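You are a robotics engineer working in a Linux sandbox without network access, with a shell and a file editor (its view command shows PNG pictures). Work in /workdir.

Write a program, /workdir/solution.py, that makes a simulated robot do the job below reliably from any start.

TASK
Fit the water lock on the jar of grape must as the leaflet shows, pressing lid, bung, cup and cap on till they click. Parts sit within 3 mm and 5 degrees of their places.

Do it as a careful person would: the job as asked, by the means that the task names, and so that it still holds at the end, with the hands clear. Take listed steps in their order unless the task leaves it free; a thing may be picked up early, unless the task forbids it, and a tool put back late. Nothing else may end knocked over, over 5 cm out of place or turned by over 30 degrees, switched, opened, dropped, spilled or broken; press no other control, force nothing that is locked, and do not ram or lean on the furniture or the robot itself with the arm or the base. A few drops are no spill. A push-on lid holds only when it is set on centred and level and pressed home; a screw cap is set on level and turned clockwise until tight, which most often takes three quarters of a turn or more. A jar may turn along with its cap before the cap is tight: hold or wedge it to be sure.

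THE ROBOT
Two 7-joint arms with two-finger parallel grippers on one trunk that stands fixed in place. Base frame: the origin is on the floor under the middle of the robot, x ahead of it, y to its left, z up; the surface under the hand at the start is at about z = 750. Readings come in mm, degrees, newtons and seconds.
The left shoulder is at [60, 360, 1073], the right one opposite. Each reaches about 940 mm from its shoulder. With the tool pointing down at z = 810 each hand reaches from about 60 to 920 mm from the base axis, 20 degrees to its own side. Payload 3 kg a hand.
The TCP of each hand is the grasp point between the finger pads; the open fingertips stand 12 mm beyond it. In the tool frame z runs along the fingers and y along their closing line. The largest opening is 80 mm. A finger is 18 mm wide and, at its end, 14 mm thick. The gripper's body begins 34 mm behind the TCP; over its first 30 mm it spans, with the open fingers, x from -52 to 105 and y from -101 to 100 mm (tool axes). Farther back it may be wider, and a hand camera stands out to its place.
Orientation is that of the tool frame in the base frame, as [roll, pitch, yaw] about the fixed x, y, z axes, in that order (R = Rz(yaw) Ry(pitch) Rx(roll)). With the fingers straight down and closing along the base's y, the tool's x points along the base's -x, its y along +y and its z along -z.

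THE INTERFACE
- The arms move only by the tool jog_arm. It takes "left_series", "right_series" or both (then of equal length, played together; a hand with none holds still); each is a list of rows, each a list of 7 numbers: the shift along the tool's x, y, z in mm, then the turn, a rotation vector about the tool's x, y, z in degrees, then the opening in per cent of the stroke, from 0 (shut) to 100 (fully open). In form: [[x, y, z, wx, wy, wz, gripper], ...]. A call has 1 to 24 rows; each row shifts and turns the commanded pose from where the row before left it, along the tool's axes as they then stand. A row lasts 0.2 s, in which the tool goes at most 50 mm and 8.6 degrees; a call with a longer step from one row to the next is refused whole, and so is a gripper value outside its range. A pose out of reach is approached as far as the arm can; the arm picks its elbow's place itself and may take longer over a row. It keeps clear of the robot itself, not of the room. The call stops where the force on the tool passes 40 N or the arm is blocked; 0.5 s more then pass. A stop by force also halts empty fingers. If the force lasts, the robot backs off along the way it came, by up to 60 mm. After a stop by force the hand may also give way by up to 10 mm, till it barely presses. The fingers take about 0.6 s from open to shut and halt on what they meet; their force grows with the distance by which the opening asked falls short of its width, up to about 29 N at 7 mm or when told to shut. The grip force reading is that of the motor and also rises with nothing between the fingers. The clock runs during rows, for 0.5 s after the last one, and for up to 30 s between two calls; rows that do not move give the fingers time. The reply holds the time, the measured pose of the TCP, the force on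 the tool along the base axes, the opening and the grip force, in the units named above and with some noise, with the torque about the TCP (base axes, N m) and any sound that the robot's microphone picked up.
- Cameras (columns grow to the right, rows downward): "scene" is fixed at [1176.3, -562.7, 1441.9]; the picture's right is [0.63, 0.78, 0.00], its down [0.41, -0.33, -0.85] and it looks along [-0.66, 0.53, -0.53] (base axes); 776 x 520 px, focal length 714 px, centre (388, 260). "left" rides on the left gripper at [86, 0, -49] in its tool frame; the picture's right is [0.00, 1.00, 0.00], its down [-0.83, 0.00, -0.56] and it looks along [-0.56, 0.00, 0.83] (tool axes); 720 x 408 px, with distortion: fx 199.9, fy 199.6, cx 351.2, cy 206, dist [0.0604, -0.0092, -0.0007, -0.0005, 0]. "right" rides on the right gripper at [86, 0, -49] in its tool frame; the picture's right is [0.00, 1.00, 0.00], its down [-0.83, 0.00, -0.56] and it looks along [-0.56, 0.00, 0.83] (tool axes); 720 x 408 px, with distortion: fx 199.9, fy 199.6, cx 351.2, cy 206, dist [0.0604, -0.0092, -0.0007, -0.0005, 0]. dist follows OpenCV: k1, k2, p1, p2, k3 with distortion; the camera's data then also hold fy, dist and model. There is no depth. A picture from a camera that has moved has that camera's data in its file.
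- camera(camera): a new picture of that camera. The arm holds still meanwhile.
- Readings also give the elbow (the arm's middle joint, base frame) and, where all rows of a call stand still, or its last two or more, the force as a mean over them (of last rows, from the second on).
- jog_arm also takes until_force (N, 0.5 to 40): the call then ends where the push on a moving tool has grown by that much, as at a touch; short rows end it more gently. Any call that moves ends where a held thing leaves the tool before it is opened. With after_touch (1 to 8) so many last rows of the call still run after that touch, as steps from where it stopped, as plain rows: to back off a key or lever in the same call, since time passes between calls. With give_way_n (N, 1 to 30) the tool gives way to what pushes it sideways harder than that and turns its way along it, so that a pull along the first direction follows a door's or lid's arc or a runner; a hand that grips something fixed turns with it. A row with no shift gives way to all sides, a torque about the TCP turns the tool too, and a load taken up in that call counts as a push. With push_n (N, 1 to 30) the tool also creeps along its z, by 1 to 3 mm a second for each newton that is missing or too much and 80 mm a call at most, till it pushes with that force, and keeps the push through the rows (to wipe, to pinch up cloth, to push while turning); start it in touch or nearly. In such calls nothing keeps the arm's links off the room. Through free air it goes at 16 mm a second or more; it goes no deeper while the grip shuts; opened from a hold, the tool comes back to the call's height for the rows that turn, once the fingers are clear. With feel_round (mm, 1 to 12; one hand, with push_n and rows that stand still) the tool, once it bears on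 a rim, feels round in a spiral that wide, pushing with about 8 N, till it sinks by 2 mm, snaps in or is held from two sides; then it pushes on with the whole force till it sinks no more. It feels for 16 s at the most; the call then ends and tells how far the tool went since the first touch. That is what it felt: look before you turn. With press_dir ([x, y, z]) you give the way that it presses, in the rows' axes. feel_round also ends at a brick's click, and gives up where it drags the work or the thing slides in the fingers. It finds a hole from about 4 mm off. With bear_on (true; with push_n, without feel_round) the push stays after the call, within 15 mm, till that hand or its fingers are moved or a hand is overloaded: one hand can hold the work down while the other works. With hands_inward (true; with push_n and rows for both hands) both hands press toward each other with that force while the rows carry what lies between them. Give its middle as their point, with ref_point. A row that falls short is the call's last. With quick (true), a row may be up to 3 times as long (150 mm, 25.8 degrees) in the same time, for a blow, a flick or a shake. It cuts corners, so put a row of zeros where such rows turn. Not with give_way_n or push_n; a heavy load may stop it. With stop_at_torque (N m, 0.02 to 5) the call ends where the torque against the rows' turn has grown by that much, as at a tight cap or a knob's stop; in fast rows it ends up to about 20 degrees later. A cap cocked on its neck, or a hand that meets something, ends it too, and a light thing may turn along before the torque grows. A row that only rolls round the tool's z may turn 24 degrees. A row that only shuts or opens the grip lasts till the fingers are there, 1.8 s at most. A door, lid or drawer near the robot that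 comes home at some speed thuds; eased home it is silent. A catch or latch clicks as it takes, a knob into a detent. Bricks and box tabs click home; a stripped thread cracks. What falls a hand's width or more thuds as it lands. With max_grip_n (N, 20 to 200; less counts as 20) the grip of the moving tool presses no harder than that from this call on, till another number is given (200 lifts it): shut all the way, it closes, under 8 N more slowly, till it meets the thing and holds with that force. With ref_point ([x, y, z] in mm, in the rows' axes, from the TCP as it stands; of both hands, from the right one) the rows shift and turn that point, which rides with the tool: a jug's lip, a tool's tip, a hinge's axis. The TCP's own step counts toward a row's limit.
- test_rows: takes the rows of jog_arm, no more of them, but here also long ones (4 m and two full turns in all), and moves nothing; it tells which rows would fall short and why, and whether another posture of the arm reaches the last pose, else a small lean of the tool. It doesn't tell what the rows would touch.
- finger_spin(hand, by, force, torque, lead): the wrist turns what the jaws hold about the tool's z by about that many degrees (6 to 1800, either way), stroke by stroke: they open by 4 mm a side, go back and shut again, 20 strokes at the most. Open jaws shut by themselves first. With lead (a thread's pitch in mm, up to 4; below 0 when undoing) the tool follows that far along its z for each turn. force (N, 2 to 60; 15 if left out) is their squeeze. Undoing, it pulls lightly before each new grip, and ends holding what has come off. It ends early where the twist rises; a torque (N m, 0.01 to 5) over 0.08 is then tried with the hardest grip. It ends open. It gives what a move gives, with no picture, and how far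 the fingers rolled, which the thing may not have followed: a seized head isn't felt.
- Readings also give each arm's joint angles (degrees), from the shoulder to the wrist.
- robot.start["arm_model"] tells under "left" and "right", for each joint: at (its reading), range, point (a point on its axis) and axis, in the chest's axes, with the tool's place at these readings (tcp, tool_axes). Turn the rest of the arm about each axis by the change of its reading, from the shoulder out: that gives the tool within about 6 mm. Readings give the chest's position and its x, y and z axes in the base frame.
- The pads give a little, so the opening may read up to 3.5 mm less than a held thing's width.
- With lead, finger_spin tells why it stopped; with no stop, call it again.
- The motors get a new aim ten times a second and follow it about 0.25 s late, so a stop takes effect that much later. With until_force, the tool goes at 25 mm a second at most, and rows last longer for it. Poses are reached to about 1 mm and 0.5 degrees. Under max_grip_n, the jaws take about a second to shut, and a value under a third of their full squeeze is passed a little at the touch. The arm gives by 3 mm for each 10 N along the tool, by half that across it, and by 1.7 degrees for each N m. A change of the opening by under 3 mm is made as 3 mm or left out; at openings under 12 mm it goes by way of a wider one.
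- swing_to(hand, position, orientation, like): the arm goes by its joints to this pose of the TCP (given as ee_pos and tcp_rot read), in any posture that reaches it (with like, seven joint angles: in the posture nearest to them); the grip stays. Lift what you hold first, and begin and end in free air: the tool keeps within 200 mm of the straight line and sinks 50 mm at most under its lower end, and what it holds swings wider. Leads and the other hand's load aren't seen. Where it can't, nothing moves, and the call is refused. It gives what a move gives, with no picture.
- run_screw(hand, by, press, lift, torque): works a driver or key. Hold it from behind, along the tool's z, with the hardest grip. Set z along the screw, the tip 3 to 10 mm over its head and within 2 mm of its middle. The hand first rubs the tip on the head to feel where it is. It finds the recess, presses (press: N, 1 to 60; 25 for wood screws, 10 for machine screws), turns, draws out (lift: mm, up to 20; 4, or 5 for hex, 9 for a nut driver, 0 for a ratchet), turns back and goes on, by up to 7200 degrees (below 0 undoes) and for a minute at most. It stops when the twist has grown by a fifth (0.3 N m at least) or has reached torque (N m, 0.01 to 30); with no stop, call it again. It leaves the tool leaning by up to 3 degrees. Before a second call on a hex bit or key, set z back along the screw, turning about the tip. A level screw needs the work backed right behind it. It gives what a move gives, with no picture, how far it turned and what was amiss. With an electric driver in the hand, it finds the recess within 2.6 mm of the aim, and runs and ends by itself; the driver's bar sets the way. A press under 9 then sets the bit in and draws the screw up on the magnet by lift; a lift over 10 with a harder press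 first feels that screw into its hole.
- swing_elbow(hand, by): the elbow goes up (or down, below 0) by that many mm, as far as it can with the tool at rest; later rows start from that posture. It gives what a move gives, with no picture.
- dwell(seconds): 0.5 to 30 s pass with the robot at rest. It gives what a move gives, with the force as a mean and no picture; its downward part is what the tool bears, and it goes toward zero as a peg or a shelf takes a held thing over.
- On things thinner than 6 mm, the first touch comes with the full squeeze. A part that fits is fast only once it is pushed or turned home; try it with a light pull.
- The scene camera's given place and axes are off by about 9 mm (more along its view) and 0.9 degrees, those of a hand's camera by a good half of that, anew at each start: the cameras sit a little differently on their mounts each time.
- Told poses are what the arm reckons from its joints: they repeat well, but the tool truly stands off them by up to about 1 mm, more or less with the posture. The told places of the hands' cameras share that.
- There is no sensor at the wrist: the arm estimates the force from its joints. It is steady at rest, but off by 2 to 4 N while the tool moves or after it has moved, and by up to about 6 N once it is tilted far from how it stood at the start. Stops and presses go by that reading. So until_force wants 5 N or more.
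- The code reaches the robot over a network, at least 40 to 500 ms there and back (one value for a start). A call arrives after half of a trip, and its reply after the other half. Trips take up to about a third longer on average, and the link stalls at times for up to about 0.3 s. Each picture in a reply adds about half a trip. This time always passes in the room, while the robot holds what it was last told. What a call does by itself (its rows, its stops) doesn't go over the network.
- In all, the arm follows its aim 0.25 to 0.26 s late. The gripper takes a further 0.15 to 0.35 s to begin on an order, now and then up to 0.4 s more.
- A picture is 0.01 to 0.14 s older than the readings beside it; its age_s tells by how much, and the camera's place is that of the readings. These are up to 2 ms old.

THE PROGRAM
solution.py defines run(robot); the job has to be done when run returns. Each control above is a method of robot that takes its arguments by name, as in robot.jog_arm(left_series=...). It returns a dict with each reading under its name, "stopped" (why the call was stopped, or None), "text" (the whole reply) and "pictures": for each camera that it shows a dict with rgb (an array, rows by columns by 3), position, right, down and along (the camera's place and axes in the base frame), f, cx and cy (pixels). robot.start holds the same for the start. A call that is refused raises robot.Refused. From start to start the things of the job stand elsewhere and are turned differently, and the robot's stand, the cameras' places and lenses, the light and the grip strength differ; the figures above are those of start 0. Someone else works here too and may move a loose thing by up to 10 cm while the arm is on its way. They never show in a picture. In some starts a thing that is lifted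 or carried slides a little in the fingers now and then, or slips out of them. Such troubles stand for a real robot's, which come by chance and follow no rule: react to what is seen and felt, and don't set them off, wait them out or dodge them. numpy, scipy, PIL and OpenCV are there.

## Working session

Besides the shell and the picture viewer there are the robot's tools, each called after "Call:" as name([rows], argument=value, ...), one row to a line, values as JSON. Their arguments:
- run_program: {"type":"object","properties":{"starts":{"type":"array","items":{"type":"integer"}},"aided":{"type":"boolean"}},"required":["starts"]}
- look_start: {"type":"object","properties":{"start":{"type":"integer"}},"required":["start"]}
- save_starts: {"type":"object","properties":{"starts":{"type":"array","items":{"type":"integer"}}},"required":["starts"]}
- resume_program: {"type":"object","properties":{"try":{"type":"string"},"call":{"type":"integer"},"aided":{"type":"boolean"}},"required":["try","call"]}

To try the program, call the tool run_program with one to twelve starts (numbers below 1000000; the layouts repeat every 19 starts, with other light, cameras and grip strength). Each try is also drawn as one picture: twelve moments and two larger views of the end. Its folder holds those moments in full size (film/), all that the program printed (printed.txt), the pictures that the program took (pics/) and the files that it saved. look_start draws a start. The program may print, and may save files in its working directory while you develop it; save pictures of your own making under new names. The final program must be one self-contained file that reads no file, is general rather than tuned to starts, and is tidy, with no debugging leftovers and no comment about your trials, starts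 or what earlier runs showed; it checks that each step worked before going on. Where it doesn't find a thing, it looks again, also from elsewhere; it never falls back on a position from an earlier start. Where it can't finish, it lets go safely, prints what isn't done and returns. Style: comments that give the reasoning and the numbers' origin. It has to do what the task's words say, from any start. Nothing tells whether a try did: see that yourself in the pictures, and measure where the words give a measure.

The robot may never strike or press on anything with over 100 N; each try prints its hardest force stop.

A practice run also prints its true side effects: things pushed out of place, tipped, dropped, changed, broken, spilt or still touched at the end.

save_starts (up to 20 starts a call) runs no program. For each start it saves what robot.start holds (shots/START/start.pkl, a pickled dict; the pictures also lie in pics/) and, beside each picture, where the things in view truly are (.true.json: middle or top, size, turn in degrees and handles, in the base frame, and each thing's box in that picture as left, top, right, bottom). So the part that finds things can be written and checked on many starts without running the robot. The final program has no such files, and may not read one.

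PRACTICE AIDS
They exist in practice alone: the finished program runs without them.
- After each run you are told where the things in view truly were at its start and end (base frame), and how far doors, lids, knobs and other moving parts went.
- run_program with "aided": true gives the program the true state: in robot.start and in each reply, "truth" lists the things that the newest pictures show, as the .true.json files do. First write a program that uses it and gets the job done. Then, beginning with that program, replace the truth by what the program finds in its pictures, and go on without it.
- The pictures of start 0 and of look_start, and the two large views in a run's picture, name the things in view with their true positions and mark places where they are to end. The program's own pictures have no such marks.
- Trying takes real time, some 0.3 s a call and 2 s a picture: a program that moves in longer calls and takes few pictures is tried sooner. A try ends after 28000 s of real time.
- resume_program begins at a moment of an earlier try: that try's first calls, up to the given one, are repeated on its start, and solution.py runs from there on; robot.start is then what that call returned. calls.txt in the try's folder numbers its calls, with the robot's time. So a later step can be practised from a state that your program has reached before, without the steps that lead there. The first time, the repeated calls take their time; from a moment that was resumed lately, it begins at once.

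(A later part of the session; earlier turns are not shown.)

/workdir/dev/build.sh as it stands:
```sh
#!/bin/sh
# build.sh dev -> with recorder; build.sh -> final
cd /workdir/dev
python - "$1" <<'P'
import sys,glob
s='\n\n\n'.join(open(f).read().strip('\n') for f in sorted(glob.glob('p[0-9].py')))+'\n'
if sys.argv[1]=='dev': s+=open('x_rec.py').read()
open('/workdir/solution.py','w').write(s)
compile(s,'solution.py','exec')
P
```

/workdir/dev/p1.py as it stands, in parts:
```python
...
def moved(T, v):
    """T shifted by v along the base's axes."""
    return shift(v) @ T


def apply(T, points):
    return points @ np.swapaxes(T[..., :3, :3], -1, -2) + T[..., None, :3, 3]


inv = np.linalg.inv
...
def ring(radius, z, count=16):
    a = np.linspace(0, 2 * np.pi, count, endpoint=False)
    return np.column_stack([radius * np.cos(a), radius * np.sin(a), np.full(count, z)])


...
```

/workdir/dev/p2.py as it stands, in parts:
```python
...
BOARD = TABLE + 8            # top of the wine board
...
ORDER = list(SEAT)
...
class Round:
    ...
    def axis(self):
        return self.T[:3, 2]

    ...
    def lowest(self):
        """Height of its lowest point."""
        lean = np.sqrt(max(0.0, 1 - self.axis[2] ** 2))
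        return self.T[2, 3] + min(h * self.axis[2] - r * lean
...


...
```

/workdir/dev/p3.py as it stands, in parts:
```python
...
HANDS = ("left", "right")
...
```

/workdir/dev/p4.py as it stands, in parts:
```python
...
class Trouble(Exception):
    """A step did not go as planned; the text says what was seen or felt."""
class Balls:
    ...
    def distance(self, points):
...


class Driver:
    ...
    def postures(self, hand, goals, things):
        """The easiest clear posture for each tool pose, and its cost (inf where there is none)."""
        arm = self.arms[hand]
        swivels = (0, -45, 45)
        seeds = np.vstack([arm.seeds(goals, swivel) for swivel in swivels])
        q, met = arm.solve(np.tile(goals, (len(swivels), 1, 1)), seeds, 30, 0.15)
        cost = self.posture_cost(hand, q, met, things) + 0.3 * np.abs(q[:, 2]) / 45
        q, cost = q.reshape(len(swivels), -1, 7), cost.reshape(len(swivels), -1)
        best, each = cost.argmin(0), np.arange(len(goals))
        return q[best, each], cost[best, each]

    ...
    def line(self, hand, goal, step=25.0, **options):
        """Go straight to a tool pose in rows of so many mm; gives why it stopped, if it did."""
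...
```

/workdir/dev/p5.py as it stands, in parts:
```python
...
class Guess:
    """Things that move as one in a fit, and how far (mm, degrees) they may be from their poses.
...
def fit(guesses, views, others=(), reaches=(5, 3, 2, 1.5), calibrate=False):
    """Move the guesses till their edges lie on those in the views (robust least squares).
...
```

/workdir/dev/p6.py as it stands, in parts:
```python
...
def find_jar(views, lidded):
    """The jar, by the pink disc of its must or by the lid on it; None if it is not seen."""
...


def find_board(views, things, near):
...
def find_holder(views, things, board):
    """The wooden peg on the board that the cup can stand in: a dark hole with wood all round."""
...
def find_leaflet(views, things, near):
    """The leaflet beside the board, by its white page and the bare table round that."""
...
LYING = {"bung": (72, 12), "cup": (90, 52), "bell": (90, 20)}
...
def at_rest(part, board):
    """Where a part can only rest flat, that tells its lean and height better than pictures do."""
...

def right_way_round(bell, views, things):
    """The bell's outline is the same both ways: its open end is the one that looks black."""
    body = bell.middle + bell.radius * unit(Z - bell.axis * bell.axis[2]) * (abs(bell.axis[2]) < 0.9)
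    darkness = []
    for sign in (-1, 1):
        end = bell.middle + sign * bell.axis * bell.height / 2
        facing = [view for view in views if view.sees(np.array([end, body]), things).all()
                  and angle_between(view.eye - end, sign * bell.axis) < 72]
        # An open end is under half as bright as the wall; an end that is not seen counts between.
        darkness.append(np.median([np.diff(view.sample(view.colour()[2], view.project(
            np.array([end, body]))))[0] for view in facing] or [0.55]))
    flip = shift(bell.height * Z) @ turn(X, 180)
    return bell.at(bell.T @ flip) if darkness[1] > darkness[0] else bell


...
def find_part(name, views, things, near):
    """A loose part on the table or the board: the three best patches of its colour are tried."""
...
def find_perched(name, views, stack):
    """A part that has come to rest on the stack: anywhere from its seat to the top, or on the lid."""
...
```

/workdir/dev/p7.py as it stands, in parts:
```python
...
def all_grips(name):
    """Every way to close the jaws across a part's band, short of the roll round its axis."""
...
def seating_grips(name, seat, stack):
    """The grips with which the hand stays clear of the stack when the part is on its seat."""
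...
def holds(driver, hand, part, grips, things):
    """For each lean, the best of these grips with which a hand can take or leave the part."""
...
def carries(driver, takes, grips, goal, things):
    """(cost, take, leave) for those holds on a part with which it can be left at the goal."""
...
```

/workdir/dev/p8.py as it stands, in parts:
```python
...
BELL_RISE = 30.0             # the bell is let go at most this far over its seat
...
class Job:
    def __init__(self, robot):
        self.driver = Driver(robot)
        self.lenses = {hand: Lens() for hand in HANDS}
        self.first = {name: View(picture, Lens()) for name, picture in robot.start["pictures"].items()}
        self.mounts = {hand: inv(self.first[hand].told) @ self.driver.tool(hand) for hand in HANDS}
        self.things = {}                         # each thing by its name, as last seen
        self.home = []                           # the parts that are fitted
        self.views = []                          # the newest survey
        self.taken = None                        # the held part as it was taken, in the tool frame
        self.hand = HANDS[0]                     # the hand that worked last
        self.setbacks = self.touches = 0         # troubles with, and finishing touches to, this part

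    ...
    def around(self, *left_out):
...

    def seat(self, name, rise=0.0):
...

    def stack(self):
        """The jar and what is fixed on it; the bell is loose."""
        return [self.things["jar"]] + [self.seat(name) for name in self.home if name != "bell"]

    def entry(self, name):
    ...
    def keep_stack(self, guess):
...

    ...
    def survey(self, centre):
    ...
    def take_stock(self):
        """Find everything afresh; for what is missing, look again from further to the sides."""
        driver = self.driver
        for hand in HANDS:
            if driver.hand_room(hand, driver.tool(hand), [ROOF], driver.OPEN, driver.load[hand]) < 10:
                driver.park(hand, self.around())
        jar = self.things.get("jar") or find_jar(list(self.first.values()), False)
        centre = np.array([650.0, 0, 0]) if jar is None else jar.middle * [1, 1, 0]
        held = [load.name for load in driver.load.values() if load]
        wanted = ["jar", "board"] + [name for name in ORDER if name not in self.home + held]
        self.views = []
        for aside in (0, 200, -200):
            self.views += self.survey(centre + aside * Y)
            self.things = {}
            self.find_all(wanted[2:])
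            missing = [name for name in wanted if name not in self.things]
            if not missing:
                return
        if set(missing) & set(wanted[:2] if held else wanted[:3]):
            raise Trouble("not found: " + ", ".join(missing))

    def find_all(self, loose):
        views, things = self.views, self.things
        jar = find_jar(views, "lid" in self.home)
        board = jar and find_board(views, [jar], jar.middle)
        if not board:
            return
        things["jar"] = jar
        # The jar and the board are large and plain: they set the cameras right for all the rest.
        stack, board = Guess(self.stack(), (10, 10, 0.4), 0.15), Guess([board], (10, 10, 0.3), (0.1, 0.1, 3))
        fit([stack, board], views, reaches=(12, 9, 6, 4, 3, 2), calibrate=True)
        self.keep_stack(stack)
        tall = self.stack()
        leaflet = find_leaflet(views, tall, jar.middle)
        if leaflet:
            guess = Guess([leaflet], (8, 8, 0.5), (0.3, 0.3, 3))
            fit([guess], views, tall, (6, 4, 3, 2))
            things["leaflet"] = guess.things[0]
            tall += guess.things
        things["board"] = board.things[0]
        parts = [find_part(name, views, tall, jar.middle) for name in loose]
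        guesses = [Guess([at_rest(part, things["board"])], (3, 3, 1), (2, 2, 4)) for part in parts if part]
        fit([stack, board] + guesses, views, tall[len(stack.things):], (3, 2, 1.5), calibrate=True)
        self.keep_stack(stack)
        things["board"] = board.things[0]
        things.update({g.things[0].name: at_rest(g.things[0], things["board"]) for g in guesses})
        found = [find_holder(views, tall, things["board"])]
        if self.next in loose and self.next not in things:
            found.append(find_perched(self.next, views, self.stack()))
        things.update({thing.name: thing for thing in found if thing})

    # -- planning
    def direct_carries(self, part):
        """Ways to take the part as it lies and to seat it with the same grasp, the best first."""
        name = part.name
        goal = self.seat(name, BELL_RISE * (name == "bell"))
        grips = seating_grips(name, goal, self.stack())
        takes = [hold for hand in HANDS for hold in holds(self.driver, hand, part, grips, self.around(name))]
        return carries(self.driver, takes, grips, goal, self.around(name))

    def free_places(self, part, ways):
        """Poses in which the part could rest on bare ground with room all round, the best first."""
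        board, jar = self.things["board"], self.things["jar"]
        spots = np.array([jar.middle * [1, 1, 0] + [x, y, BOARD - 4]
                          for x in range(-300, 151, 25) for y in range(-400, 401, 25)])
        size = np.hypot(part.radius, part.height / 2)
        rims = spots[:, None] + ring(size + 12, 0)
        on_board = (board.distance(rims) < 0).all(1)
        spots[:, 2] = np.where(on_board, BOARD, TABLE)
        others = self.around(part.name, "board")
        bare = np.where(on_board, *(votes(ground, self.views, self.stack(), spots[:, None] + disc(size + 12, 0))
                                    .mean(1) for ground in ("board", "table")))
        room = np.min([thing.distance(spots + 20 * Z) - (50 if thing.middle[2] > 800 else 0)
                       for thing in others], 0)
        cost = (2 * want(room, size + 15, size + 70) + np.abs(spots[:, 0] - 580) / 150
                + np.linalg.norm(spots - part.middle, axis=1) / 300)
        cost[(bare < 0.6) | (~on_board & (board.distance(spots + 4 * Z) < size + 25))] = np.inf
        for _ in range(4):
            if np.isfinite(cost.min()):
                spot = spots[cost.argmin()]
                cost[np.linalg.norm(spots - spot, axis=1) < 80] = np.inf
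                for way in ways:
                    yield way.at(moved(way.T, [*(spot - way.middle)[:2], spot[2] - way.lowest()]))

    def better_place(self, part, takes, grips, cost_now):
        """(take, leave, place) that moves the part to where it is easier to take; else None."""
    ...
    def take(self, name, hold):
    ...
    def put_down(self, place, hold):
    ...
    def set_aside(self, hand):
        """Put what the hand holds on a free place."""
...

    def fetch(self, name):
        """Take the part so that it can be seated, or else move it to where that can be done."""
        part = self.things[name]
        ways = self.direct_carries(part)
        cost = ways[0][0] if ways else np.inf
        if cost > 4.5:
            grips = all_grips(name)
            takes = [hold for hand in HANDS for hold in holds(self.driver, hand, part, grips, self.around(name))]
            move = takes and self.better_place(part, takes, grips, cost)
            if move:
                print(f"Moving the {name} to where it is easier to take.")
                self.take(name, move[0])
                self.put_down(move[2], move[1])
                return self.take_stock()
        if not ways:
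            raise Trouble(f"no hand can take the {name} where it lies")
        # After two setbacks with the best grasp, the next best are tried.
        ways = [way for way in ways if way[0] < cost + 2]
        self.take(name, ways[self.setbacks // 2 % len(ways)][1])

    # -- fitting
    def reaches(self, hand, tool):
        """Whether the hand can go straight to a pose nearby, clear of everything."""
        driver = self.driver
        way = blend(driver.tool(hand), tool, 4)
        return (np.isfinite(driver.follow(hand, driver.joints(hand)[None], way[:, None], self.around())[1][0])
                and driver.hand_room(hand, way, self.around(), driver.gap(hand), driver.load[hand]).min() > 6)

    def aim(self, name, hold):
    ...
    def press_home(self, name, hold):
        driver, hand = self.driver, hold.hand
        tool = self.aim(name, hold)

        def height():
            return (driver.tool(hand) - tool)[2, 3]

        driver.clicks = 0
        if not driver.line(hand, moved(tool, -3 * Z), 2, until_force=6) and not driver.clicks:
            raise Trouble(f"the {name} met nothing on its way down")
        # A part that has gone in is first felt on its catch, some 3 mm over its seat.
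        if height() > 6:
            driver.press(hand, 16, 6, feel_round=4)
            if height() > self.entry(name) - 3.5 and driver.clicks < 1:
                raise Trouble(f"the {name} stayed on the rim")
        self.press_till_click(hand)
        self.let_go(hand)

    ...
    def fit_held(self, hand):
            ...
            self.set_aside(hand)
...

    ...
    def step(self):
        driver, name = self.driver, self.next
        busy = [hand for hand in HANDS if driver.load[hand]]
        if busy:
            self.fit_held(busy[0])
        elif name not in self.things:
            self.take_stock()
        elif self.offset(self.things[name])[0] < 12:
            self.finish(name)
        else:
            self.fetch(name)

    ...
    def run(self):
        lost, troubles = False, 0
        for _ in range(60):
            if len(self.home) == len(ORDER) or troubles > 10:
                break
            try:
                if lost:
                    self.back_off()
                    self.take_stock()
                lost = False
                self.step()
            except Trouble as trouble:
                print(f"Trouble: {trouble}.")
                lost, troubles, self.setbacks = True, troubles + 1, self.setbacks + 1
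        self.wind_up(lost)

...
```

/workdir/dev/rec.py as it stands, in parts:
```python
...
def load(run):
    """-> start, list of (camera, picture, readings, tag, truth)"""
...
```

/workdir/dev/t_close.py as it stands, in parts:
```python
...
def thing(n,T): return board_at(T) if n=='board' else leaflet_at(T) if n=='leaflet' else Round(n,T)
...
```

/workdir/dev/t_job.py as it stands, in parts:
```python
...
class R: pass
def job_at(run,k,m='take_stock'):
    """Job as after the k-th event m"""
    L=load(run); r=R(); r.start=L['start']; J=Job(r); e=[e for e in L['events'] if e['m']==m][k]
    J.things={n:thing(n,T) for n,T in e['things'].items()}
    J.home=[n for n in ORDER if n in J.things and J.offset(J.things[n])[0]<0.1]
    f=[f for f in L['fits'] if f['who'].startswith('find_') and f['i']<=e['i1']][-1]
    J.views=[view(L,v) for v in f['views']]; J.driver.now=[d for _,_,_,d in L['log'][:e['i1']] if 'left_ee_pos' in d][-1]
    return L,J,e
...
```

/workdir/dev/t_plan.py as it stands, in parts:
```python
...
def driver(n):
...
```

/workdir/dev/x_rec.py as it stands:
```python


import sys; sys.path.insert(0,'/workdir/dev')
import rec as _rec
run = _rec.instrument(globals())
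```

```bash
cd /workdir/dev; python - <<'P'
s=open('p4.py').read()
s=s.replace("swivels = (0, -45, 45)","swivels = (0, -45, 45, 80)")
open('p4.py','w').write(s)
s=open('p8.py').read()
s=s.replace('''    def stack(self):
        """The jar and what is fixed on it; the bell is loose."""
        return [self.things["jar"]] + [self.seat(name) for name in self.home if name != "bell"]
''','''    def stack(self, turn_of=None):
        """The jar and what is fixed on it, now or at a part's turn; the bell is loose."""
        below = ORDER[:ORDER.index(turn_of)] if turn_of else self.home
        return [self.things["jar"]] + [self.seat(name) for name in below if name != "bell"]
''')
s=s.replace('''        self.setbacks = self.touches = 0         # troubles''','''        self.unchecked = ORDER[1:]               # later parts that may have to be moved first
        self.setbacks = self.touches = 0         # troubles''')
a=s.index('        held = [load.name for load'); b=s.index('    # -- planning')
s=s[:a]+'''        held = [load.name for load in driver.load.values() if load]
        loose = [name for name in ORDER if name not in self.home + held]
        self.things, self.views = {}, []
        for aside in (0, 250, -250, 500, -500):
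            views = self.survey(centre + aside * Y)
            self.views += views
            if "board" not in self.things:
                self.find_fixtures(self.views)
            if "board" in self.things:
                self.find_loose([name for name in loose if name not in self.things], views,
                                centre + aside * Y)
                # The long search is kept for the part whose turn it is.
                if all(name in self.things for name in (loose if aside == 0 else loose[:not held])):
                    return
        raise Trouble(f"the {self.next if 'board' in self.things else 'jar'} was not found")

    def fit_fixtures(self, board, guesses, views, reaches):
        """The jar and the board are large and plain: they set the cameras right for all the rest."""
        stack = Guess(self.stack(), (10, 10, 0.4), 0.15)
        board = Guess([board], (10, 10, 0.3), (0.1, 0.1, 3))
        fit([stack, board] + guesses, views, self.around("jar", "board", "holder", *ORDER),
            reaches, calibrate=True)
        self.keep_stack(stack)
        self.things["board"] = board.things[0]

    def find_fixtures(self, views):
        jar = find_jar(views, "lid" in self.home)
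        board = jar and find_board(views, [jar], jar.middle)
        if not board:
            return
        self.things["jar"] = jar
        self.fit_fixtures(board, [], views, (12, 9, 6, 4, 3, 2))
        tall = self.stack()
        leaflet = find_leaflet(views, tall, jar.middle)
        if leaflet:
            guess = Guess([leaflet], (8, 8, 0.5), (0.3, 0.3, 3))
            fit([guess], views, tall, (6, 4, 3, 2))
            self.things["leaflet"] = guess.things[0]
        holder = find_holder(views, self.around("board"), self.things["board"])
        if holder:
            self.things["holder"] = holder

    def find_loose(self, names, views, centre):
        if not views:
            return
        tall, board = self.stack() + self.around("jar", "board", "holder", *ORDER), self.things["board"]
        parts = [find_part(name, views, tall, centre) for name in names]
        guesses = [Guess([at_rest(part, board)], (3, 3, 1), (2, 2, 4)) for part in parts if part]
        self.fit_fixtures(board, guesses, views, (3, 2, 1.5))
        self.things.update({g.things[0].name: at_rest(g.things[0], board) for g in guesses})
        if self.next in names and self.next not in self.things:
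            perched = find_perched(self.next, views, self.stack())
            if perched:
                self.things[self.next] = perched

'''+s[b:]
a=s.index('    def direct_carries'); b=s.index('    def free_places')
s=s[:a]+'''    def direct_carries(self, part):
        """Ways to take the part as it lies and to seat it with the same grasp when its turn has
        come, the best first."""
        name, stack = part.name, self.stack(part.name)
        things = stack + self.around("jar", *ORDER[:ORDER.index(name) + 1])
        goal = self.seat(name, BELL_RISE * (name == "bell"))
        grips = seating_grips(name, goal, stack)
        takes = [hold for hand in HANDS for hold in holds(self.driver, hand, part, grips, things)]
        return carries(self.driver, takes, grips, goal, things)

'''+s[b:]
a=s.index('    def fetch(self'); b=s.index('    # -- fitting')
s=s[:a]+'''    def relocate(self, name, ways):
        """Move a part that is hard to take and seat by these ways; tells whether it was moved."""
        part, cost = self.things[name], ways[0][0] if ways else np.inf
        if cost < 4.5:
            return False
        grips = all_grips(name)
        takes = [hold for hand in HANDS for hold in holds(self.driver, hand, part, grips, self.around(name))]
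        move = takes and self.better_place(part, takes, grips, cost)
        if not move:
            return False
        print(f"Moving the {name} to a better place.")
        self.take(name, move[0])
        self.put_down(move[2], move[1])
        self.take_stock()
        return True

    def prepare(self, name):
        """Before the stack grows and is in the arms' way, see to a part that will be hard to take,
        or that teeters on the board's edge and would roll away at a jolt."""
        part = self.things.get(name)
        if part:
            self.relocate(name, [] if teeters(part, self.things["board"]) else self.direct_carries(part))

    def fetch(self, name):
        """Take the part so that it can be seated, or else move it to where that can be done."""
        ways = self.direct_carries(self.things[name])
        if self.relocate(name, ways):
            return
        if not ways:
            raise Trouble(f"no hand can take the {name} where it lies")
        # After two setbacks with the best grasp, the next best are tried.
        ways = [way for way in ways if way[0] < ways[0][0] + 2]
        self.take(name, ways[self.setbacks // 2 % len(ways)][1])

'''+s[b:]
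s=s.replace("driver.line(hand, moved(tool, -3 * Z), 2, until_force=6)","driver.line(hand, moved(tool, -7 * Z), 2, until_force=6)")
s=s.replace('''        if busy:
            self.fit_held(busy[0])
        elif name not in self.things:
            self.take_stock()
''','''        if busy and driver.load[busy[0]].name != name:
            self.set_aside(busy[0])
            self.take_stock()
        elif busy:
            self.fit_held(busy[0])
        elif name not in self.things:
            self.take_stock()
        elif self.unchecked:
            self.prepare(self.unchecked[0])
            self.unchecked = self.unchecked[1:]
''')
s=s.replace('''        lost, troubles = False, 0
        for _ in range(60):
            if len(self.home) == len(ORDER) or troubles > 10:
                break''','''        lost, troubles = False, []
        for _ in range(70):
            if len(self.home) == len(ORDER) or len(troubles) > 12 or troubles[-4:] == troubles[-1:] * 4 != []:
                break''').replace("lost, troubles, self.setbacks = True, troubles + 1, self.setbacks + 1","troubles.append(str(trouble))\n                lost, self.setbacks = True, self.setbacks + 1")
open('p8.py','w').write(s)
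s=open('p6.py').read()
s=s.replace('''def right_way_round''','''def teeters(part, board):
    """Whether a part lies on the board with its weight within 8 mm of the edge."""
    if part.name not in LYING or abs(part.axis[2]) > 0.1 or part.lowest() < BOARD - 3:
        return False
    weight = part.T[:3, 3] + LYING[part.name][1] * part.axis
    return board.distance(ring(8, BOARD - 4) + weight * [1, 1, 0]).max() > 0


def right_way_round''')
open('p6.py','w').write(s)
s=open('t_job.py').read()
s=s.replace("f['who'].startswith('find_')","f['who'].startswith(('find_a','fit_fix'))")
open('t_job.py','w').write(s)
P
cat > t_x.py <<'P'
from t_job import *
import time
S=pickle.load(open('scenes.pkl','rb'))
for n in range(19):
    r=R(); r.start=pickle.load(open(f'../shots/{n}/start.pkl','rb')); J=Job(r); J.things={k:thing(k,T) for k,T in S[n].items()}
    out=[]; t0=time.time()
    for name in ORDER[1:]:
        p=J.things[name]; w=J.direct_carries(p); c=w[0][0] if w else np.inf; s=f"{name} {c:.1f}"+(f" {w[0][1].hand[0]}{w[0][1].lean:.0f}" if w else '')
        if name=='cup': q=apply(inv(J.things['board'].T),(p.T[:3,3]+52*p.axis)[None])[0]; s+=f" edge{min(130-abs(q[0]),210-abs(q[1])):.0f}"+' TEETERS'*int(teeters(p,J.things['board']))
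        if c>4.5 or teeters(p,J.things['board']):
            g=all_grips(name); tk=sorted([h for hand in HANDS for h in holds(J.driver,hand,p,g,J.around(name))],key=lambda h:h.cost)
            s+=f" takes{[(round(float(h.cost),1),h.hand[0],int(h.lean)) for h in tk[:2]]}"
        out.append(s)
    print(n,f'{time.time()-t0:.0f}s',' | '.join(out),flush=True)
P
python t_x.py
```

```text
0 7s bung 2.7 r30 | cup 1.1 l40 edge1 TEETERS takes[(0.4, 'l', 40), (0.5, 'l', -120)] | bell 0.2 r0 | cap 0.8 l0
1 5s bung 2.2 r10 | cup 1.2 l40 edge35 | bell 1.1 l30 | cap 1.4 l10
2 5s bung 2.7 r30 | cup 3.8 l70 edge0 TEETERS takes[(0.5, 'l', -130), (0.6, 'l', -120)] | bell inf takes[(0.3, 'l', -110), (0.4, 'l', 110)] | cap 1.7 l0
3 5s bung 1.9 l10 | cup 1.4 l40 edge21 | bell 0.2 r0 | cap 1.0 l0
4 4s bung 2.4 r10 | cup 1.9 r40 edge46 | bell inf takes[(1.4, 'r', 90), (1.6, 'r', -90)] | cap 4.3 l-40
5 6s bung 2.1 l10 | cup 2.1 r60 edge5 TEETERS takes[(0.5, 'l', -140), (0.5, 'r', -130)] | bell 1.0 r30 | cap 0.9 l0
6 7s bung 1.5 r0 | cup 2.1 r60 edge8 TEETERS takes[(0.4, 'l', -140), (0.4, 'r', -140)] | bell 1.0 r20 | cap 3.6 l20
7 5s bung 1.4 r0 | cup inf edge6 TEETERS takes[(0.5, 'r', -130), (0.6, 'r', -140)] | bell 1.8 r50 | cap 1.7 r0
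8 5s bung 1.6 l0 | cup 2.5 l40 edge45 | bell 0.5 r0 | cap 3.6 l20
9 5s bung 1.4 r0 | cup 1.1 r40 edge34 | bell 0.2 r0 | cap 0.9 l10
10 4s bung 2.3 r10 | cup 1.6 l50 edge-17 | bell 3.1 l60 | cap 0.8 l0
11 6s bung 2.3 r10 | cup inf edge50 takes[(0.7, 'r', -110), (0.7, 'r', -120)] | bell 1.0 r30 | cap 1.6 r20
12 5s bung 1.7 r0 | cup 3.7 l80 edge26 | bell 1.0 r30 | cap 0.9 l0
13 4s bung 2.6 l30 | cup 1.9 r50 edge22 | bell 0.2 r0 | cap 0.9 r0
14 6s bung 1.4 r0 | cup 1.2 l40 edge14 | bell 0.2 l0 | cap 4.8 r30 takes[(1.1, 'r', 20), (1.9, 'r', -40)]
15 5s bung 1.4 r0 | cup 3.6 l70 edge-112 | bell 0.4 l0 | cap 0.9 l0
16 5s bung 1.7 r0 | cup 1.2 l40 edge-19 | bell 4.8 l80 takes[(0.3, 'l', -110), (0.4, 'l', -100)] | cap 0.8 l0
17 4s bung 2.7 r30 | cup 2.7 r60 edge22 | bell 1.2 r30 | cap 0.9 l10
18 7s bung 1.4 r0 | cup inf edge-68 takes[(0.7, 'r', -110), (0.7, 'r', -120)] | bell 0.2 r0 | cap 0.7 r0
```

```bash
cd /workdir/dev; ./build.sh dev
```

```text
(no output)
```

Call:
run_program(starts=[80,81,63,64,65,66,67,68], aided=true)

```text
start 80: the program ran to its end; ended at 510 s after 370 calls; force stops 0; side effects: none; picture: runs/015_start80/film.png
truly, at the start (base frame, mm): water lock bell middle [798.0, -201.0, 761.0], turned -90.0 degrees; collared lid middle [585.0, -270.0, 772.0], turned 90.0 degrees; rubber bung middle [716.0, -184.0, 771.0], turned -29.0 degrees; water lock cup middle [607.0, 32.0, 779.0], turned 154.0 degrees; vented cap middle [768.0, -66.0, 765.0], turned 26.0 degrees; water lock leaflet middle [365.0, -387.0, 883.0], turned 87.0 degrees; jar of grape must middle [620.0, -125.0, 840.0], turned 90.0 degrees
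truly, at the end (base frame, mm): water lock bell middle [619.0, -124.0, 979.0], turned -32.0 degrees; collared lid middle [620.0, -124.0, 928.0], turned 75.0 degrees; rubber bung middle [620.0, -124.0, 941.0], turned -136.0 degrees; water lock cup middle [620.0, -124.0, 969.0], turned -36.0 degrees; vented cap middle [620.0, -124.0, 1006.0], turned 2.0 degrees; water lock leaflet middle [365.0, -387.0, 883.0], turned 87.0 degrees
Moving the bell to a better place.
The lid is fitted.
The bung is fitted.
The cup is fitted.
The bell is fitted.
The cap is fitted.
The water lock is fitted.

start 81: the program ran to its end; ended at 465 s after 352 calls; force stops 0; side effects: none; picture: runs/015_start81/film.png
truly, at the start (base frame, mm): water lock bell middle [678.0, -121.0, 778.0], turned -70.0 degrees; collared lid middle [682.0, -244.0, 772.0], turned 126.0 degrees; rubber bung middle [643.0, 16.0, 771.0], turned 89.0 degrees; water lock cup middle [512.0, 140.0, 779.0], turned 117.0 degrees; vented cap middle [699.0, 84.0, 765.0], turned -23.0 degrees; jar of grape must middle [570.0, -75.0, 840.0], turned 90.0 degrees; water lock leaflet middle [323.0, -365.0, 883.0], turned 86.0 degrees; wine board middle [590.0, -75.0, 768.0], turned 90.0 degrees
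truly, at the end (base frame, mm): water lock bell middle [571.0, -76.0, 978.0], turned -70.0 degrees; collared lid middle [570.0, -75.0, 928.0], turned 126.0 degrees; rubber bung middle [571.0, -76.0, 941.0], turned 144.0 degrees; water lock cup middle [570.0, -76.0, 969.0], turned -25.0 degrees; vented cap middle [570.0, -76.0, 1006.0], turned 25.0 degrees; water lock leaflet middle [323.0, -365.0, 883.0], turned 86.0 degrees
Moving the cup to a better place.
The lid is fitted.
The bung is fitted.
The cup is fitted.
The bell is fitted.
The cap is fitted.
The water lock is fitted.

start 63: the program ran to its end; ended at 545 s after 368 calls; force stops 0; side effects: none; picture: runs/015_start63/film.png
truly, at the start (base frame, mm): water lock bell middle [715.0, -70.0, 778.0], turned 81.0 degrees; collared lid middle [731.0, -187.0, 771.0], turned 135.0 degrees; rubber bung middle [621.0, -217.0, 771.0], turned 39.0 degrees; water lock cup middle [478.0, 186.0, 779.0], turned -144.0 degrees; vented cap middle [726.0, 13.0, 764.0], turned -166.0 degrees; water lock leaflet middle [338.0, -359.0, 883.0], turned 92.0 degrees; jar of grape must middle [570.0, -25.0, 840.0], turned 90.0 degrees; wine board middle [590.0, -25.0, 768.0], turned 90.0 degrees
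truly, at the end (base frame, mm): water lock bell middle [571.0, -25.0, 979.0], turned 123.0 degrees; collared lid middle [571.0, -25.0, 928.0], turned -180.0 degrees; rubber bung middle [571.0, -25.0, 941.0], turned 52.0 degrees; water lock cup middle [571.0, -25.0, 969.0], turned -3.0 degrees; vented cap middle [571.0, -25.0, 1006.0], turned -154.0 degrees; water lock leaflet middle [338.0, -359.0, 883.0], turned 92.0 degrees
Moving the cup to a better place.
The lid is fitted.
The bung is fitted.
The cup is fitted.
The bell is fitted.
The cap is fitted.
The water lock is fitted.

start 64: the program ran to its end; ended at 1234 s after 811 calls; force stops 0; side effects: none; picture: runs/015_start64/film.png
truly, at the start (base frame, mm): water lock bell middle [510.0, 167.0, 761.0], turned -88.0 degrees; collared lid middle [707.0, 107.0, 772.0], turned -152.0 degrees; rubber bung middle [559.0, 9.0, 771.0], turned -43.0 degrees; water lock cup middle [779.0, -117.0, 779.0], turned -22.0 degrees; vented cap middle [624.0, -133.0, 765.0], turned 157.0 degrees; jar of grape must middle [680.0, -25.0, 840.0], turned -90.0 degrees
truly, at the end (base frame, mm): water lock bell middle [681.0, -24.0, 978.0], turned 166.0 degrees; collared lid middle [681.0, -25.0, 928.0], turned 118.0 degrees; rubber bung middle [681.0, -25.0, 941.0], turned 69.0 degrees; water lock cup middle [681.0, -25.0, 969.0], turned -86.0 degrees; vented cap middle [624.0, -133.0, 765.0], turned 157.0 degrees
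Moving the cup to a better place.
Trouble: the lid is not where it was seen.
The lid is fitted.
The bung is fitted.
The cup is fitted.
Trouble: no hand can take the bell where it lies.
Trouble: the right arm has no clear way.
Trouble: the right arm has no clear way.
Trouble: the right arm has no clear way.
Trouble: the right arm has no clear way.
Not done: bell, cap not fitted.

start 65: the program ran to its end; ended at 362 s after 292 calls; force stops 0; side effects: none; picture: runs/015_start65/film.png
truly, at the start (base frame, mm): water lock bell middle [715.0, -200.0, 778.0], turned 178.0 degrees; collared lid middle [563.0, -284.0, 772.0], turned -81.0 degrees; rubber bung middle [635.0, 38.0, 771.0], turned 103.0 degrees; water lock cup middle [517.0, 87.0, 779.0], turned -77.0 degrees; vented cap middle [679.0, -29.0, 765.0], turned -111.0 degrees; jar of grape must middle [570.0, -75.0, 840.0], turned 90.0 degrees; water lock leaflet middle [319.0, -369.0, 883.0], turned 92.0 degrees
truly, at the end (base frame, mm): water lock bell middle [571.0, -76.0, 979.0], turned -122.0 degrees; collared lid middle [571.0, -75.0, 928.0], turned -156.0 degrees; rubber bung middle [571.0, -75.0, 941.0], turned -177.0 degrees; water lock cup middle [571.0, -75.0, 969.0], turned 61.0 degrees; vented cap middle [571.0, -75.0, 1006.0], turned -38.0 degrees; water lock leaflet middle [319.0, -369.0, 883.0], turned 92.0 degrees
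The lid is fitted.
The bung is fitted.
The cup is fitted.
The bell is fitted.
The cap is fitted.
The water lock is fitted.

start 66: the program ran to its end; ended at 506 s after 309 calls; force stops 0; side effects: none; picture: runs/015_start66/film.png
truly, at the start (base frame, mm): water lock bell middle [533.0, 112.0, 778.0], turned 51.0 degrees; collared lid middle [678.0, 160.0, 772.0], turned -85.0 degrees; rubber bung middle [609.0, -167.0, 771.0], turned -22.0 degrees; water lock cup middle [759.0, -168.0, 779.0], turned -175.0 degrees; vented cap middle [523.0, -122.0, 763.0], turned -142.0 degrees; jar of grape must middle [680.0, -25.0, 840.0], turned -90.0 degrees; wine board middle [660.0, -25.0, 768.0], turned -90.0 degrees
truly, at the end (base frame, mm): water lock bell middle [680.0, -25.0, 979.0], turned 162.0 degrees; collared lid middle [680.0, -26.0, 928.0], turned -163.0 degrees; rubber bung middle [680.0, -26.0, 941.0], turned -29.0 degrees; water lock cup middle [680.0, -26.0, 969.0], turned -49.0 degrees; vented cap middle [680.0, -26.0, 1006.0], turned 24.0 degrees
The lid is fitted.
The bung is fitted.
The cup is fitted.
The bell is fitted.
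The cap is fitted.
The water lock is fitted.

start 67: the program ran to its end; ended at 961 s after 719 calls; force stops 0; side effects: none; picture: runs/015_start67/film.png
truly, at the start (base frame, mm): water lock bell middle [715.0, 168.0, 761.0], turned 177.0 degrees; collared lid middle [559.0, -276.0, 772.0], turned 141.0 degrees; rubber bung middle [663.0, -145.0, 771.0], turned 161.0 degrees; water lock cup middle [567.0, 162.0, 773.0], turned 125.0 degrees; vented cap middle [630.0, 95.0, 765.0], turned 90.0 degrees; jar of grape must middle [570.0, -75.0, 840.0], turned 90.0 degrees; water lock leaflet middle [306.0, -342.0, 883.0], turned 90.0 degrees; wine board middle [590.0, -75.0, 768.0], turned 90.0 degrees
truly, at the end (base frame, mm): water lock bell middle [569.0, 327.0, 762.0], turned -90.0 degrees; collared lid middle [570.0, -75.0, 928.0], turned 152.0 degrees; rubber bung middle [570.0, -75.0, 941.0], turned 62.0 degrees; water lock cup middle [570.0, -75.0, 969.0], turned 43.0 degrees; vented cap middle [630.0, 95.0, 765.0], turned 90.0 degrees; water lock leaflet middle [306.0, -342.0, 883.0], turned 90.0 degrees
The lid is fitted.
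The bung is fitted.
The cup is fitted.
Trouble: the bell met something on its way into the cup.
Trouble: the bell met something on its way into the cup.
Trouble: the bell was put down to be taken afresh.
Trouble: the bell is not where it was seen.
Trouble: the bell met something on its way into the cup.
Trouble: the bell was put down to be taken afresh.
Trouble: the bell met something on its way into the cup.
Trouble: the bell met something on its way into the cup.
Trouble: the bell was put down to be taken afresh.
Trouble: the jar is not where it was seen.
Trouble: the jar is not where it was seen.
Trouble: the bell was put down to be taken afresh.
Trouble: the bell is not where it was seen.
Not done: bell, cap not fitted.

start 68: the program ran to its end; ended at 494 s after 374 calls; force stops 0; side effects: none; picture: runs/015_start68/film.png
truly, at the start (base frame, mm): water lock bell middle [735.0, 68.0, 778.0], turned -177.0 degrees; collared lid middle [731.0, 158.0, 772.0], turned 177.0 degrees; rubber bung middle [648.0, 56.0, 771.0], turned -78.0 degrees; water lock cup middle [774.0, -190.0, 779.0], turned 45.0 degrees; vented cap middle [647.0, -116.0, 765.0], turned 12.0 degrees
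truly, at the end (base frame, mm): water lock bell middle [782.0, -24.0, 979.0], turned -137.0 degrees; collared lid middle [780.0, -25.0, 928.0], turned 164.0 degrees; rubber bung middle [780.0, -25.0, 941.0], turned -77.0 degrees; water lock cup middle [780.0, -25.0, 969.0], turned 161.0 degrees; vented cap middle [780.0, -25.0, 1006.0], turned 65.0 degrees
Moving the cup to a better place.
The lid is fitted.
The bung is fitted.
The cup is fitted.
The bell is fitted.
The cap is fitted.
The water lock is fitted.
```

```bash
cd /workdir/dev; ls; wc -l p*.py; cat build.sh; python t_run.py 015 | cut -c1-420 | tail -80
```

```text
__pycache__
a.txt
b.txt
base.py
build.sh
data.py
leaf.png
m0.png
m1.png
m2.png
m3.png
m4.png
mont.py
p1.py
p2.py
p3.py
p4.py
p5.py
p6.py
p7.py
p8.py
parts.png
rec.py
replay.py
scenes.pkl
t_close.py
t_col.py
t_col2.py
t_crop.py
t_dbg.py
t_find.py
t_fit.py
t_held.py
t_job.py
t_lvl.py
t_margin.py
t_overlay.py
t_plan.py
t_raw.py
t_run.py
t_shape.py
t_show.py
t_sq.py
t_sq2.py
t_vote.py
t_why.py
t_why2.py
t_x.py
v.png
v2.png
x_probe.py
x_rec.py
x_survey.py
   94 p1.py
  181 p2.py
  128 p3.py
  221 p4.py
  307 p5.py
  203 p6.py
  109 p7.py
  602 p8.py
 1845 total
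#!/bin/sh
# build.sh dev -> with recorder; build.sh -> final
cd /workdir/dev
python - "$1" <<'P'
import sys,glob
s='\n\n\n'.join(open(f).read().strip('\n') for f in sorted(glob.glob('p[0-9].py')))+'\n'
if sys.argv[1]=='dev': s+=open('x_rec.py').read()
open('/workdir/solution.py','w').write(s)
compile(s,'solution.py','exec')
P
015_start63 layout 6 OK [0.0, 0.0, 0.0, 0.0, 0.0] take_stock 
   cup l c0.5 l-130 put_down  SLID[4.6 5.5] take_stock 
   lid r c0.1 l0 t[0 0 3]16[0 0 1] snap aim(stack[ 1.7 -0.6]) insp[-0.5 -0.4  0.6]t0 
   bung r c0.2 l0 t[0 1 2]16[1 1 2]24[1 1 0] snap aim(stack[ 1.3 -0.9]) insp[0.2 0.4 0.1]t1 
   cup r c1.1 l40 t[-1 0 1]16[0 1 1]24[-1 1 0] snap aim(stack[ 1.8 -0.2])  SLID[3.2 1.4] held[-0.4 -1.2 -2.5]t-1 insp[-0.3  0.3  0.5]t0 
   bell r c1.0 l30 aim(stack[ 1.8 -0.2]) insp[ 0.3 -0.4 -1.1]t0 true[0. 0.] 
   cap l c2.5 l20 t[0 0 7]F16[1 -1 -1] snap aim(stack[-1.9  0.1])  SLID[4.4 2.4] insp[ 0.1 -0.1  0.6]t2
015_start64 layout 7 FAIL [0.0, 0.0, 0.0, 1.4, 270.2] take_stock 
   cup r c0.5 l-130 put_down take_stock 
   lid l c0.1 l0 !!the lid is not where it was seen back_off take_stock 
   lid l c0.1 l0 t[0 1 3]16[0 1 2] snap aim(stack[ 0.  -1.7]) insp[-0.4  0.3  0.6]t1 
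   bung r c0.2 l0 t[0 0 11]F16[-1 0 1]16[-1 0 1]24[-1 0 0] snap aim(stack[0.3 0.6]) insp[ 0.8  0.4 -0.9]t1 
   cup r c1.3 l40 held[ 0.6  0.9 -2.8]t-0 t[0 0 25]F16[0 -2 1]16[0 -2 0] snap aim(stack[ 0.5 -0.1]) insp[-2.7 -2.9  0.7]t4 
   bell r c2.2 l50 aim(stack[ 0.8 -0.7]) insp[ 0.1  2.1 -3.2]t0 true[0. 1.] back_off take_stock !!the right arm has no clear way back_off take_stock back_off take_stock !!the right arm has no clear way back_off take_stock back_off
015_start65 layout 8 OK [0.0, 0.0, 0.0, 1.0, 0.0] take_stock 
   lid r c0.1 l0 t[-1 0 3]16[0 0 1] snap aim(stack[1.1 0.2]) insp[-0.5 -0.2  1.1]t0 
   bung l c0.2 l0 t[0 0 1]16[1 0 1]24[1 -1 -2] snap aim(stack[-0.9 -0.7]) insp[ 0.6  0.4 -0.2]t2 
   cup l c3.2 l40 t[0 1 2]16[0 1 1]24[1 1 0] snap aim(stack[0.4 0.8]) insp[0.6 0.9 0.2]t1 
   bell r c0.4 l0 aim(stack[-0.2 -0.2]) insp[ 1.2 -0.4 -1.6]t0 true[ 0. -1.] 
   cap l c1.8 l20 t[0 0 1]16[1 0 0] snap aim(stack[-2.2 -0.4]) insp[ 0.4 -0.   0. ]t2
015_start66 layout 9 OK [0.0, 0.0, 0.0, 1.0, 0.0] take_stock 
   lid l c0.1 l0 t[1 1 9]F16[0 1 2]16[0 1 1] snap aim(stack[-0.7 -0.9]) insp[-0.8 -1.4  0.3]t1 
   bung r c0.2 l0 t[0 1 1]16[1 1 1]24[1 1 0] snap aim(stack[ 1.3 -0.8]) insp[ 0.3  0.5 -0.5]t1 
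   cup r c1.1 l40 t[0 0 27]F16[0 0 5]16[0 0 5]24[0 0 4] snap aim(stack[ 1.4 -1.4]) insp[-0.8  0.8  0.6]t1 
   bell r c0.2 l0 aim(stack[ 1.2 -0.3]) held[ 1.1 -0.4 -4. ]t0 held[ 1.7 -0.1 -3.9]t0 held[ 1.7  0.4 -3.6]t0 insp[ 0.1  0.8 -1. ]t0 true[0. 1.] 
   cap l c0.2 l10 t[0 1 1]16[1 0 -1] snap aim(stack[-1.8 -1. ]) insp[ 0.1 -0.1  0.7]t2
015_start67 layout 10 FAIL [0.0, 0.0, 0.0, 456.8, 301.0] take_stock 
   lid r c0.1 l0 t[0 0 2]16[-1 0 1] snap aim(stack[1.5 0.9]) insp[-0.2 -0.2  0.5]t0 
   bung r c1.2 l10 held[-2.7 -1.3  0.5]t1 t[1 1 6]16[1 1 0]24[1 1 -1] snap aim(stack[0.9 0.4]) held[-2.9  0.5  0.3]t-1 held[-2.9  0.7  0.3]t-1 held[-3.4  0.5 -0.1]t-1 insp[-0.4  0.4 -0.2]t2 
   cup l c1.3 l40 held[ 0.3 -1.8 -2.7]t-1 t[0 1 11]F16[0 0 1]16[0 0 0]24[1 0 -1] snap aim(stack[0.1 1.8])  SLID[2.5 0.6] insp[-0.4  1.3 -0. ]t1 
   bell l c2.3 l50  !!the bell met something on its way into the cup aim(stack[-0.4  2.1]) held[-3.4 -0.7  4.6]t1 SLID[7.1 0.4] back_off take_stock  !!the bell met something on its way into the cup aim(stack[-0.5  1.9]) held[-2.9 -0.4  5.1]t-1 held[-3.5 -1.3  4.9]t-1 held[-3.3 -0.9  5.1]t-1 back_off take_stock put_down  SLID[7.4 0.1] back_off take_stock 
   bell l c2.8 l60 !!the bell is not where it was seen back_off take_stock 
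   bell l c2.8 l70  !!the bell met something on its way into the cup aim(stack[-0.5  2.3]) held[-5.7 -1.4  7.1]t15 SLID[14.8 17. ] back_off take_stock put_down held[ 2.1  0.1 -1.6]t3 SLID[15.8 18.7] back_off take_stock 
   bell l c3.8 l70  !!the bell met something on its way into the cup aim(stack[-0.6  1.7]) held[-3.4 -1.8  5. ]t13 SLID[12.2 15.7] back_off take_stock  !!the bell met something on its way into the cup aim(stack[-0.6  2. ]) held[-6.9 -1.5 10.7]t-9 SLID[4.2 7.2] held[-6.3 -1.4 10.2]t-8 held[-6.4 -1.4 11. ]t-8 back_off take_stock put_down held[ 1.  -1.2 -2.3]t3 SLID[17.4 11.3] back_off take_stock 
   bell l c3.2 l80  !!the jar is not where it was seen held[ 1.6 -1.2 -2.1]t-179 held[ 1.1 -1.1 -1.7]t-179 back_off take_stock  !!the jar is not where it was seen held[ 1.3 -1.4 -1.7]t-179 back_off take_stock put_down back_off take_stock 
   bell l c2.4 l60 !!the bell is not where it was seen back_off
015_start68 layout 11 OK [0.0, 0.0, 0.0, 2.2, 0.0] take_stock 
   cup r c0.7 l-120 put_down take_stock 
   lid l c0.8 l20 t[0 1 3]16[0 1 2] snap aim(stack[-0.5  0.1])  SLID[2.4 0.2] insp[-0.1  0.3  0.7]t0 
   bung r c0.9 l10 t[1 1 1]16[1 1 1]24[1 1 0] snap aim(stack[-0.7 -1.6]) insp[ 0.7  0.4 -0.6]t1 
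   cup l c1.2 l40 t[0 0 23]F16[0 1 0]16[0 1 0]24[0 1 -1] snap aim(stack[-1.3  0.8])  SLID[3.8 1. ] insp[-0.9 -0.1 -1.8]t1 
   bell r c1.0 l30 aim(stack[-1.3 -2.6])  SLID[3.2 4.6] held[-0.6 -1.3  1.3]t-7 held[-0.5 -1.4  1.1]t-6 insp[ 1.   0.5 -0.1]t0 true[2. 1.] 
   cap r c1.2 l20 t[0 0 1]16[0 0 0] snap aim(stack[-0.8 -2. ]) insp[ 0.4  0.3 -0.2]t2
015_start80 layout 4 OK [0.0, 0.0, 0.0, 1.0, 0.0] take_stock 
   bell r c1.4 l-90 put_down take_stock 
   lid r c0.1 l0 t[0 0 3]16[-1 -1 1] snap aim(stack[-0.6  1.5])  SLID[2.7 1.2] insp[-1.  -1.4  0.5]t1 
   bung r c1.6 l10 t[1 0 10]F16[1 1 1]16[1 1 1]24[1 0 0] snap aim(stack[-1.7  0.9]) insp[ 1.  -0.2 -0.4]t2 
   cup r c2.1 l40 t[0 0 24]F16[2 -1 -1] snap aim(stack[ 0. -1.]) held[ 2.3  1.4 -2.5]t-1 insp[-1.3  0.5 -0.5]t2 
   bell r c2.3 l50 aim(stack[ 0.  -2.6]) insp[-0.7  0.7 -1.1]t0 true[-1.  0.] 
   cap l c3.7 l-40 t[0 0 -2]16[0 0 -3] snap aim(stack[1.3 0.6]) held[-0.   0.2 -0.6]t-3 insp[ 0.2 -0.  -0.2]t0
015_start81 layout 5 OK [0.0, 1.4, 1.0, 1.7, 1.0] take_stock 
   cup l c0.5 l-130 put_down take_stock 
   lid r c0.1 l0 t[0 0 3]16[0 0 2] snap aim(stack[ 1.3 -0.7]) insp[-0.5 -0.3  1. ]t0 
   bung l c0.6 l0 t[0 0 2]16[1 0 1]24[1 0 0] snap aim(stack[-0.7 -0.5]) insp[ 0.9 -0.2 -0.2]t2 
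   cup r c1.2 l40 t[0 0 1]16[0 0 0] snap aim(stack[ 1.8 -0.8]) insp[-0.2  0.8  0.4]t1 
   bell r c1.0 l30 held[ 1.1  0.  -2.9]t-1 aim(stack[ 2.3 -1.3]) held[ 1.1  0.1 -3.2]t-1 held[ 1.1 -0.1 -2.6]t-1 insp[ 0.8 -0.1 -1.3]t0 true[ 1. -1.] 
   cap l c0.0 l0 t[0 0 2]16[0 0 0] snap aim(stack[-0.6 -0.5]) insp[ 0.3 -0.1  0.1]t2
```

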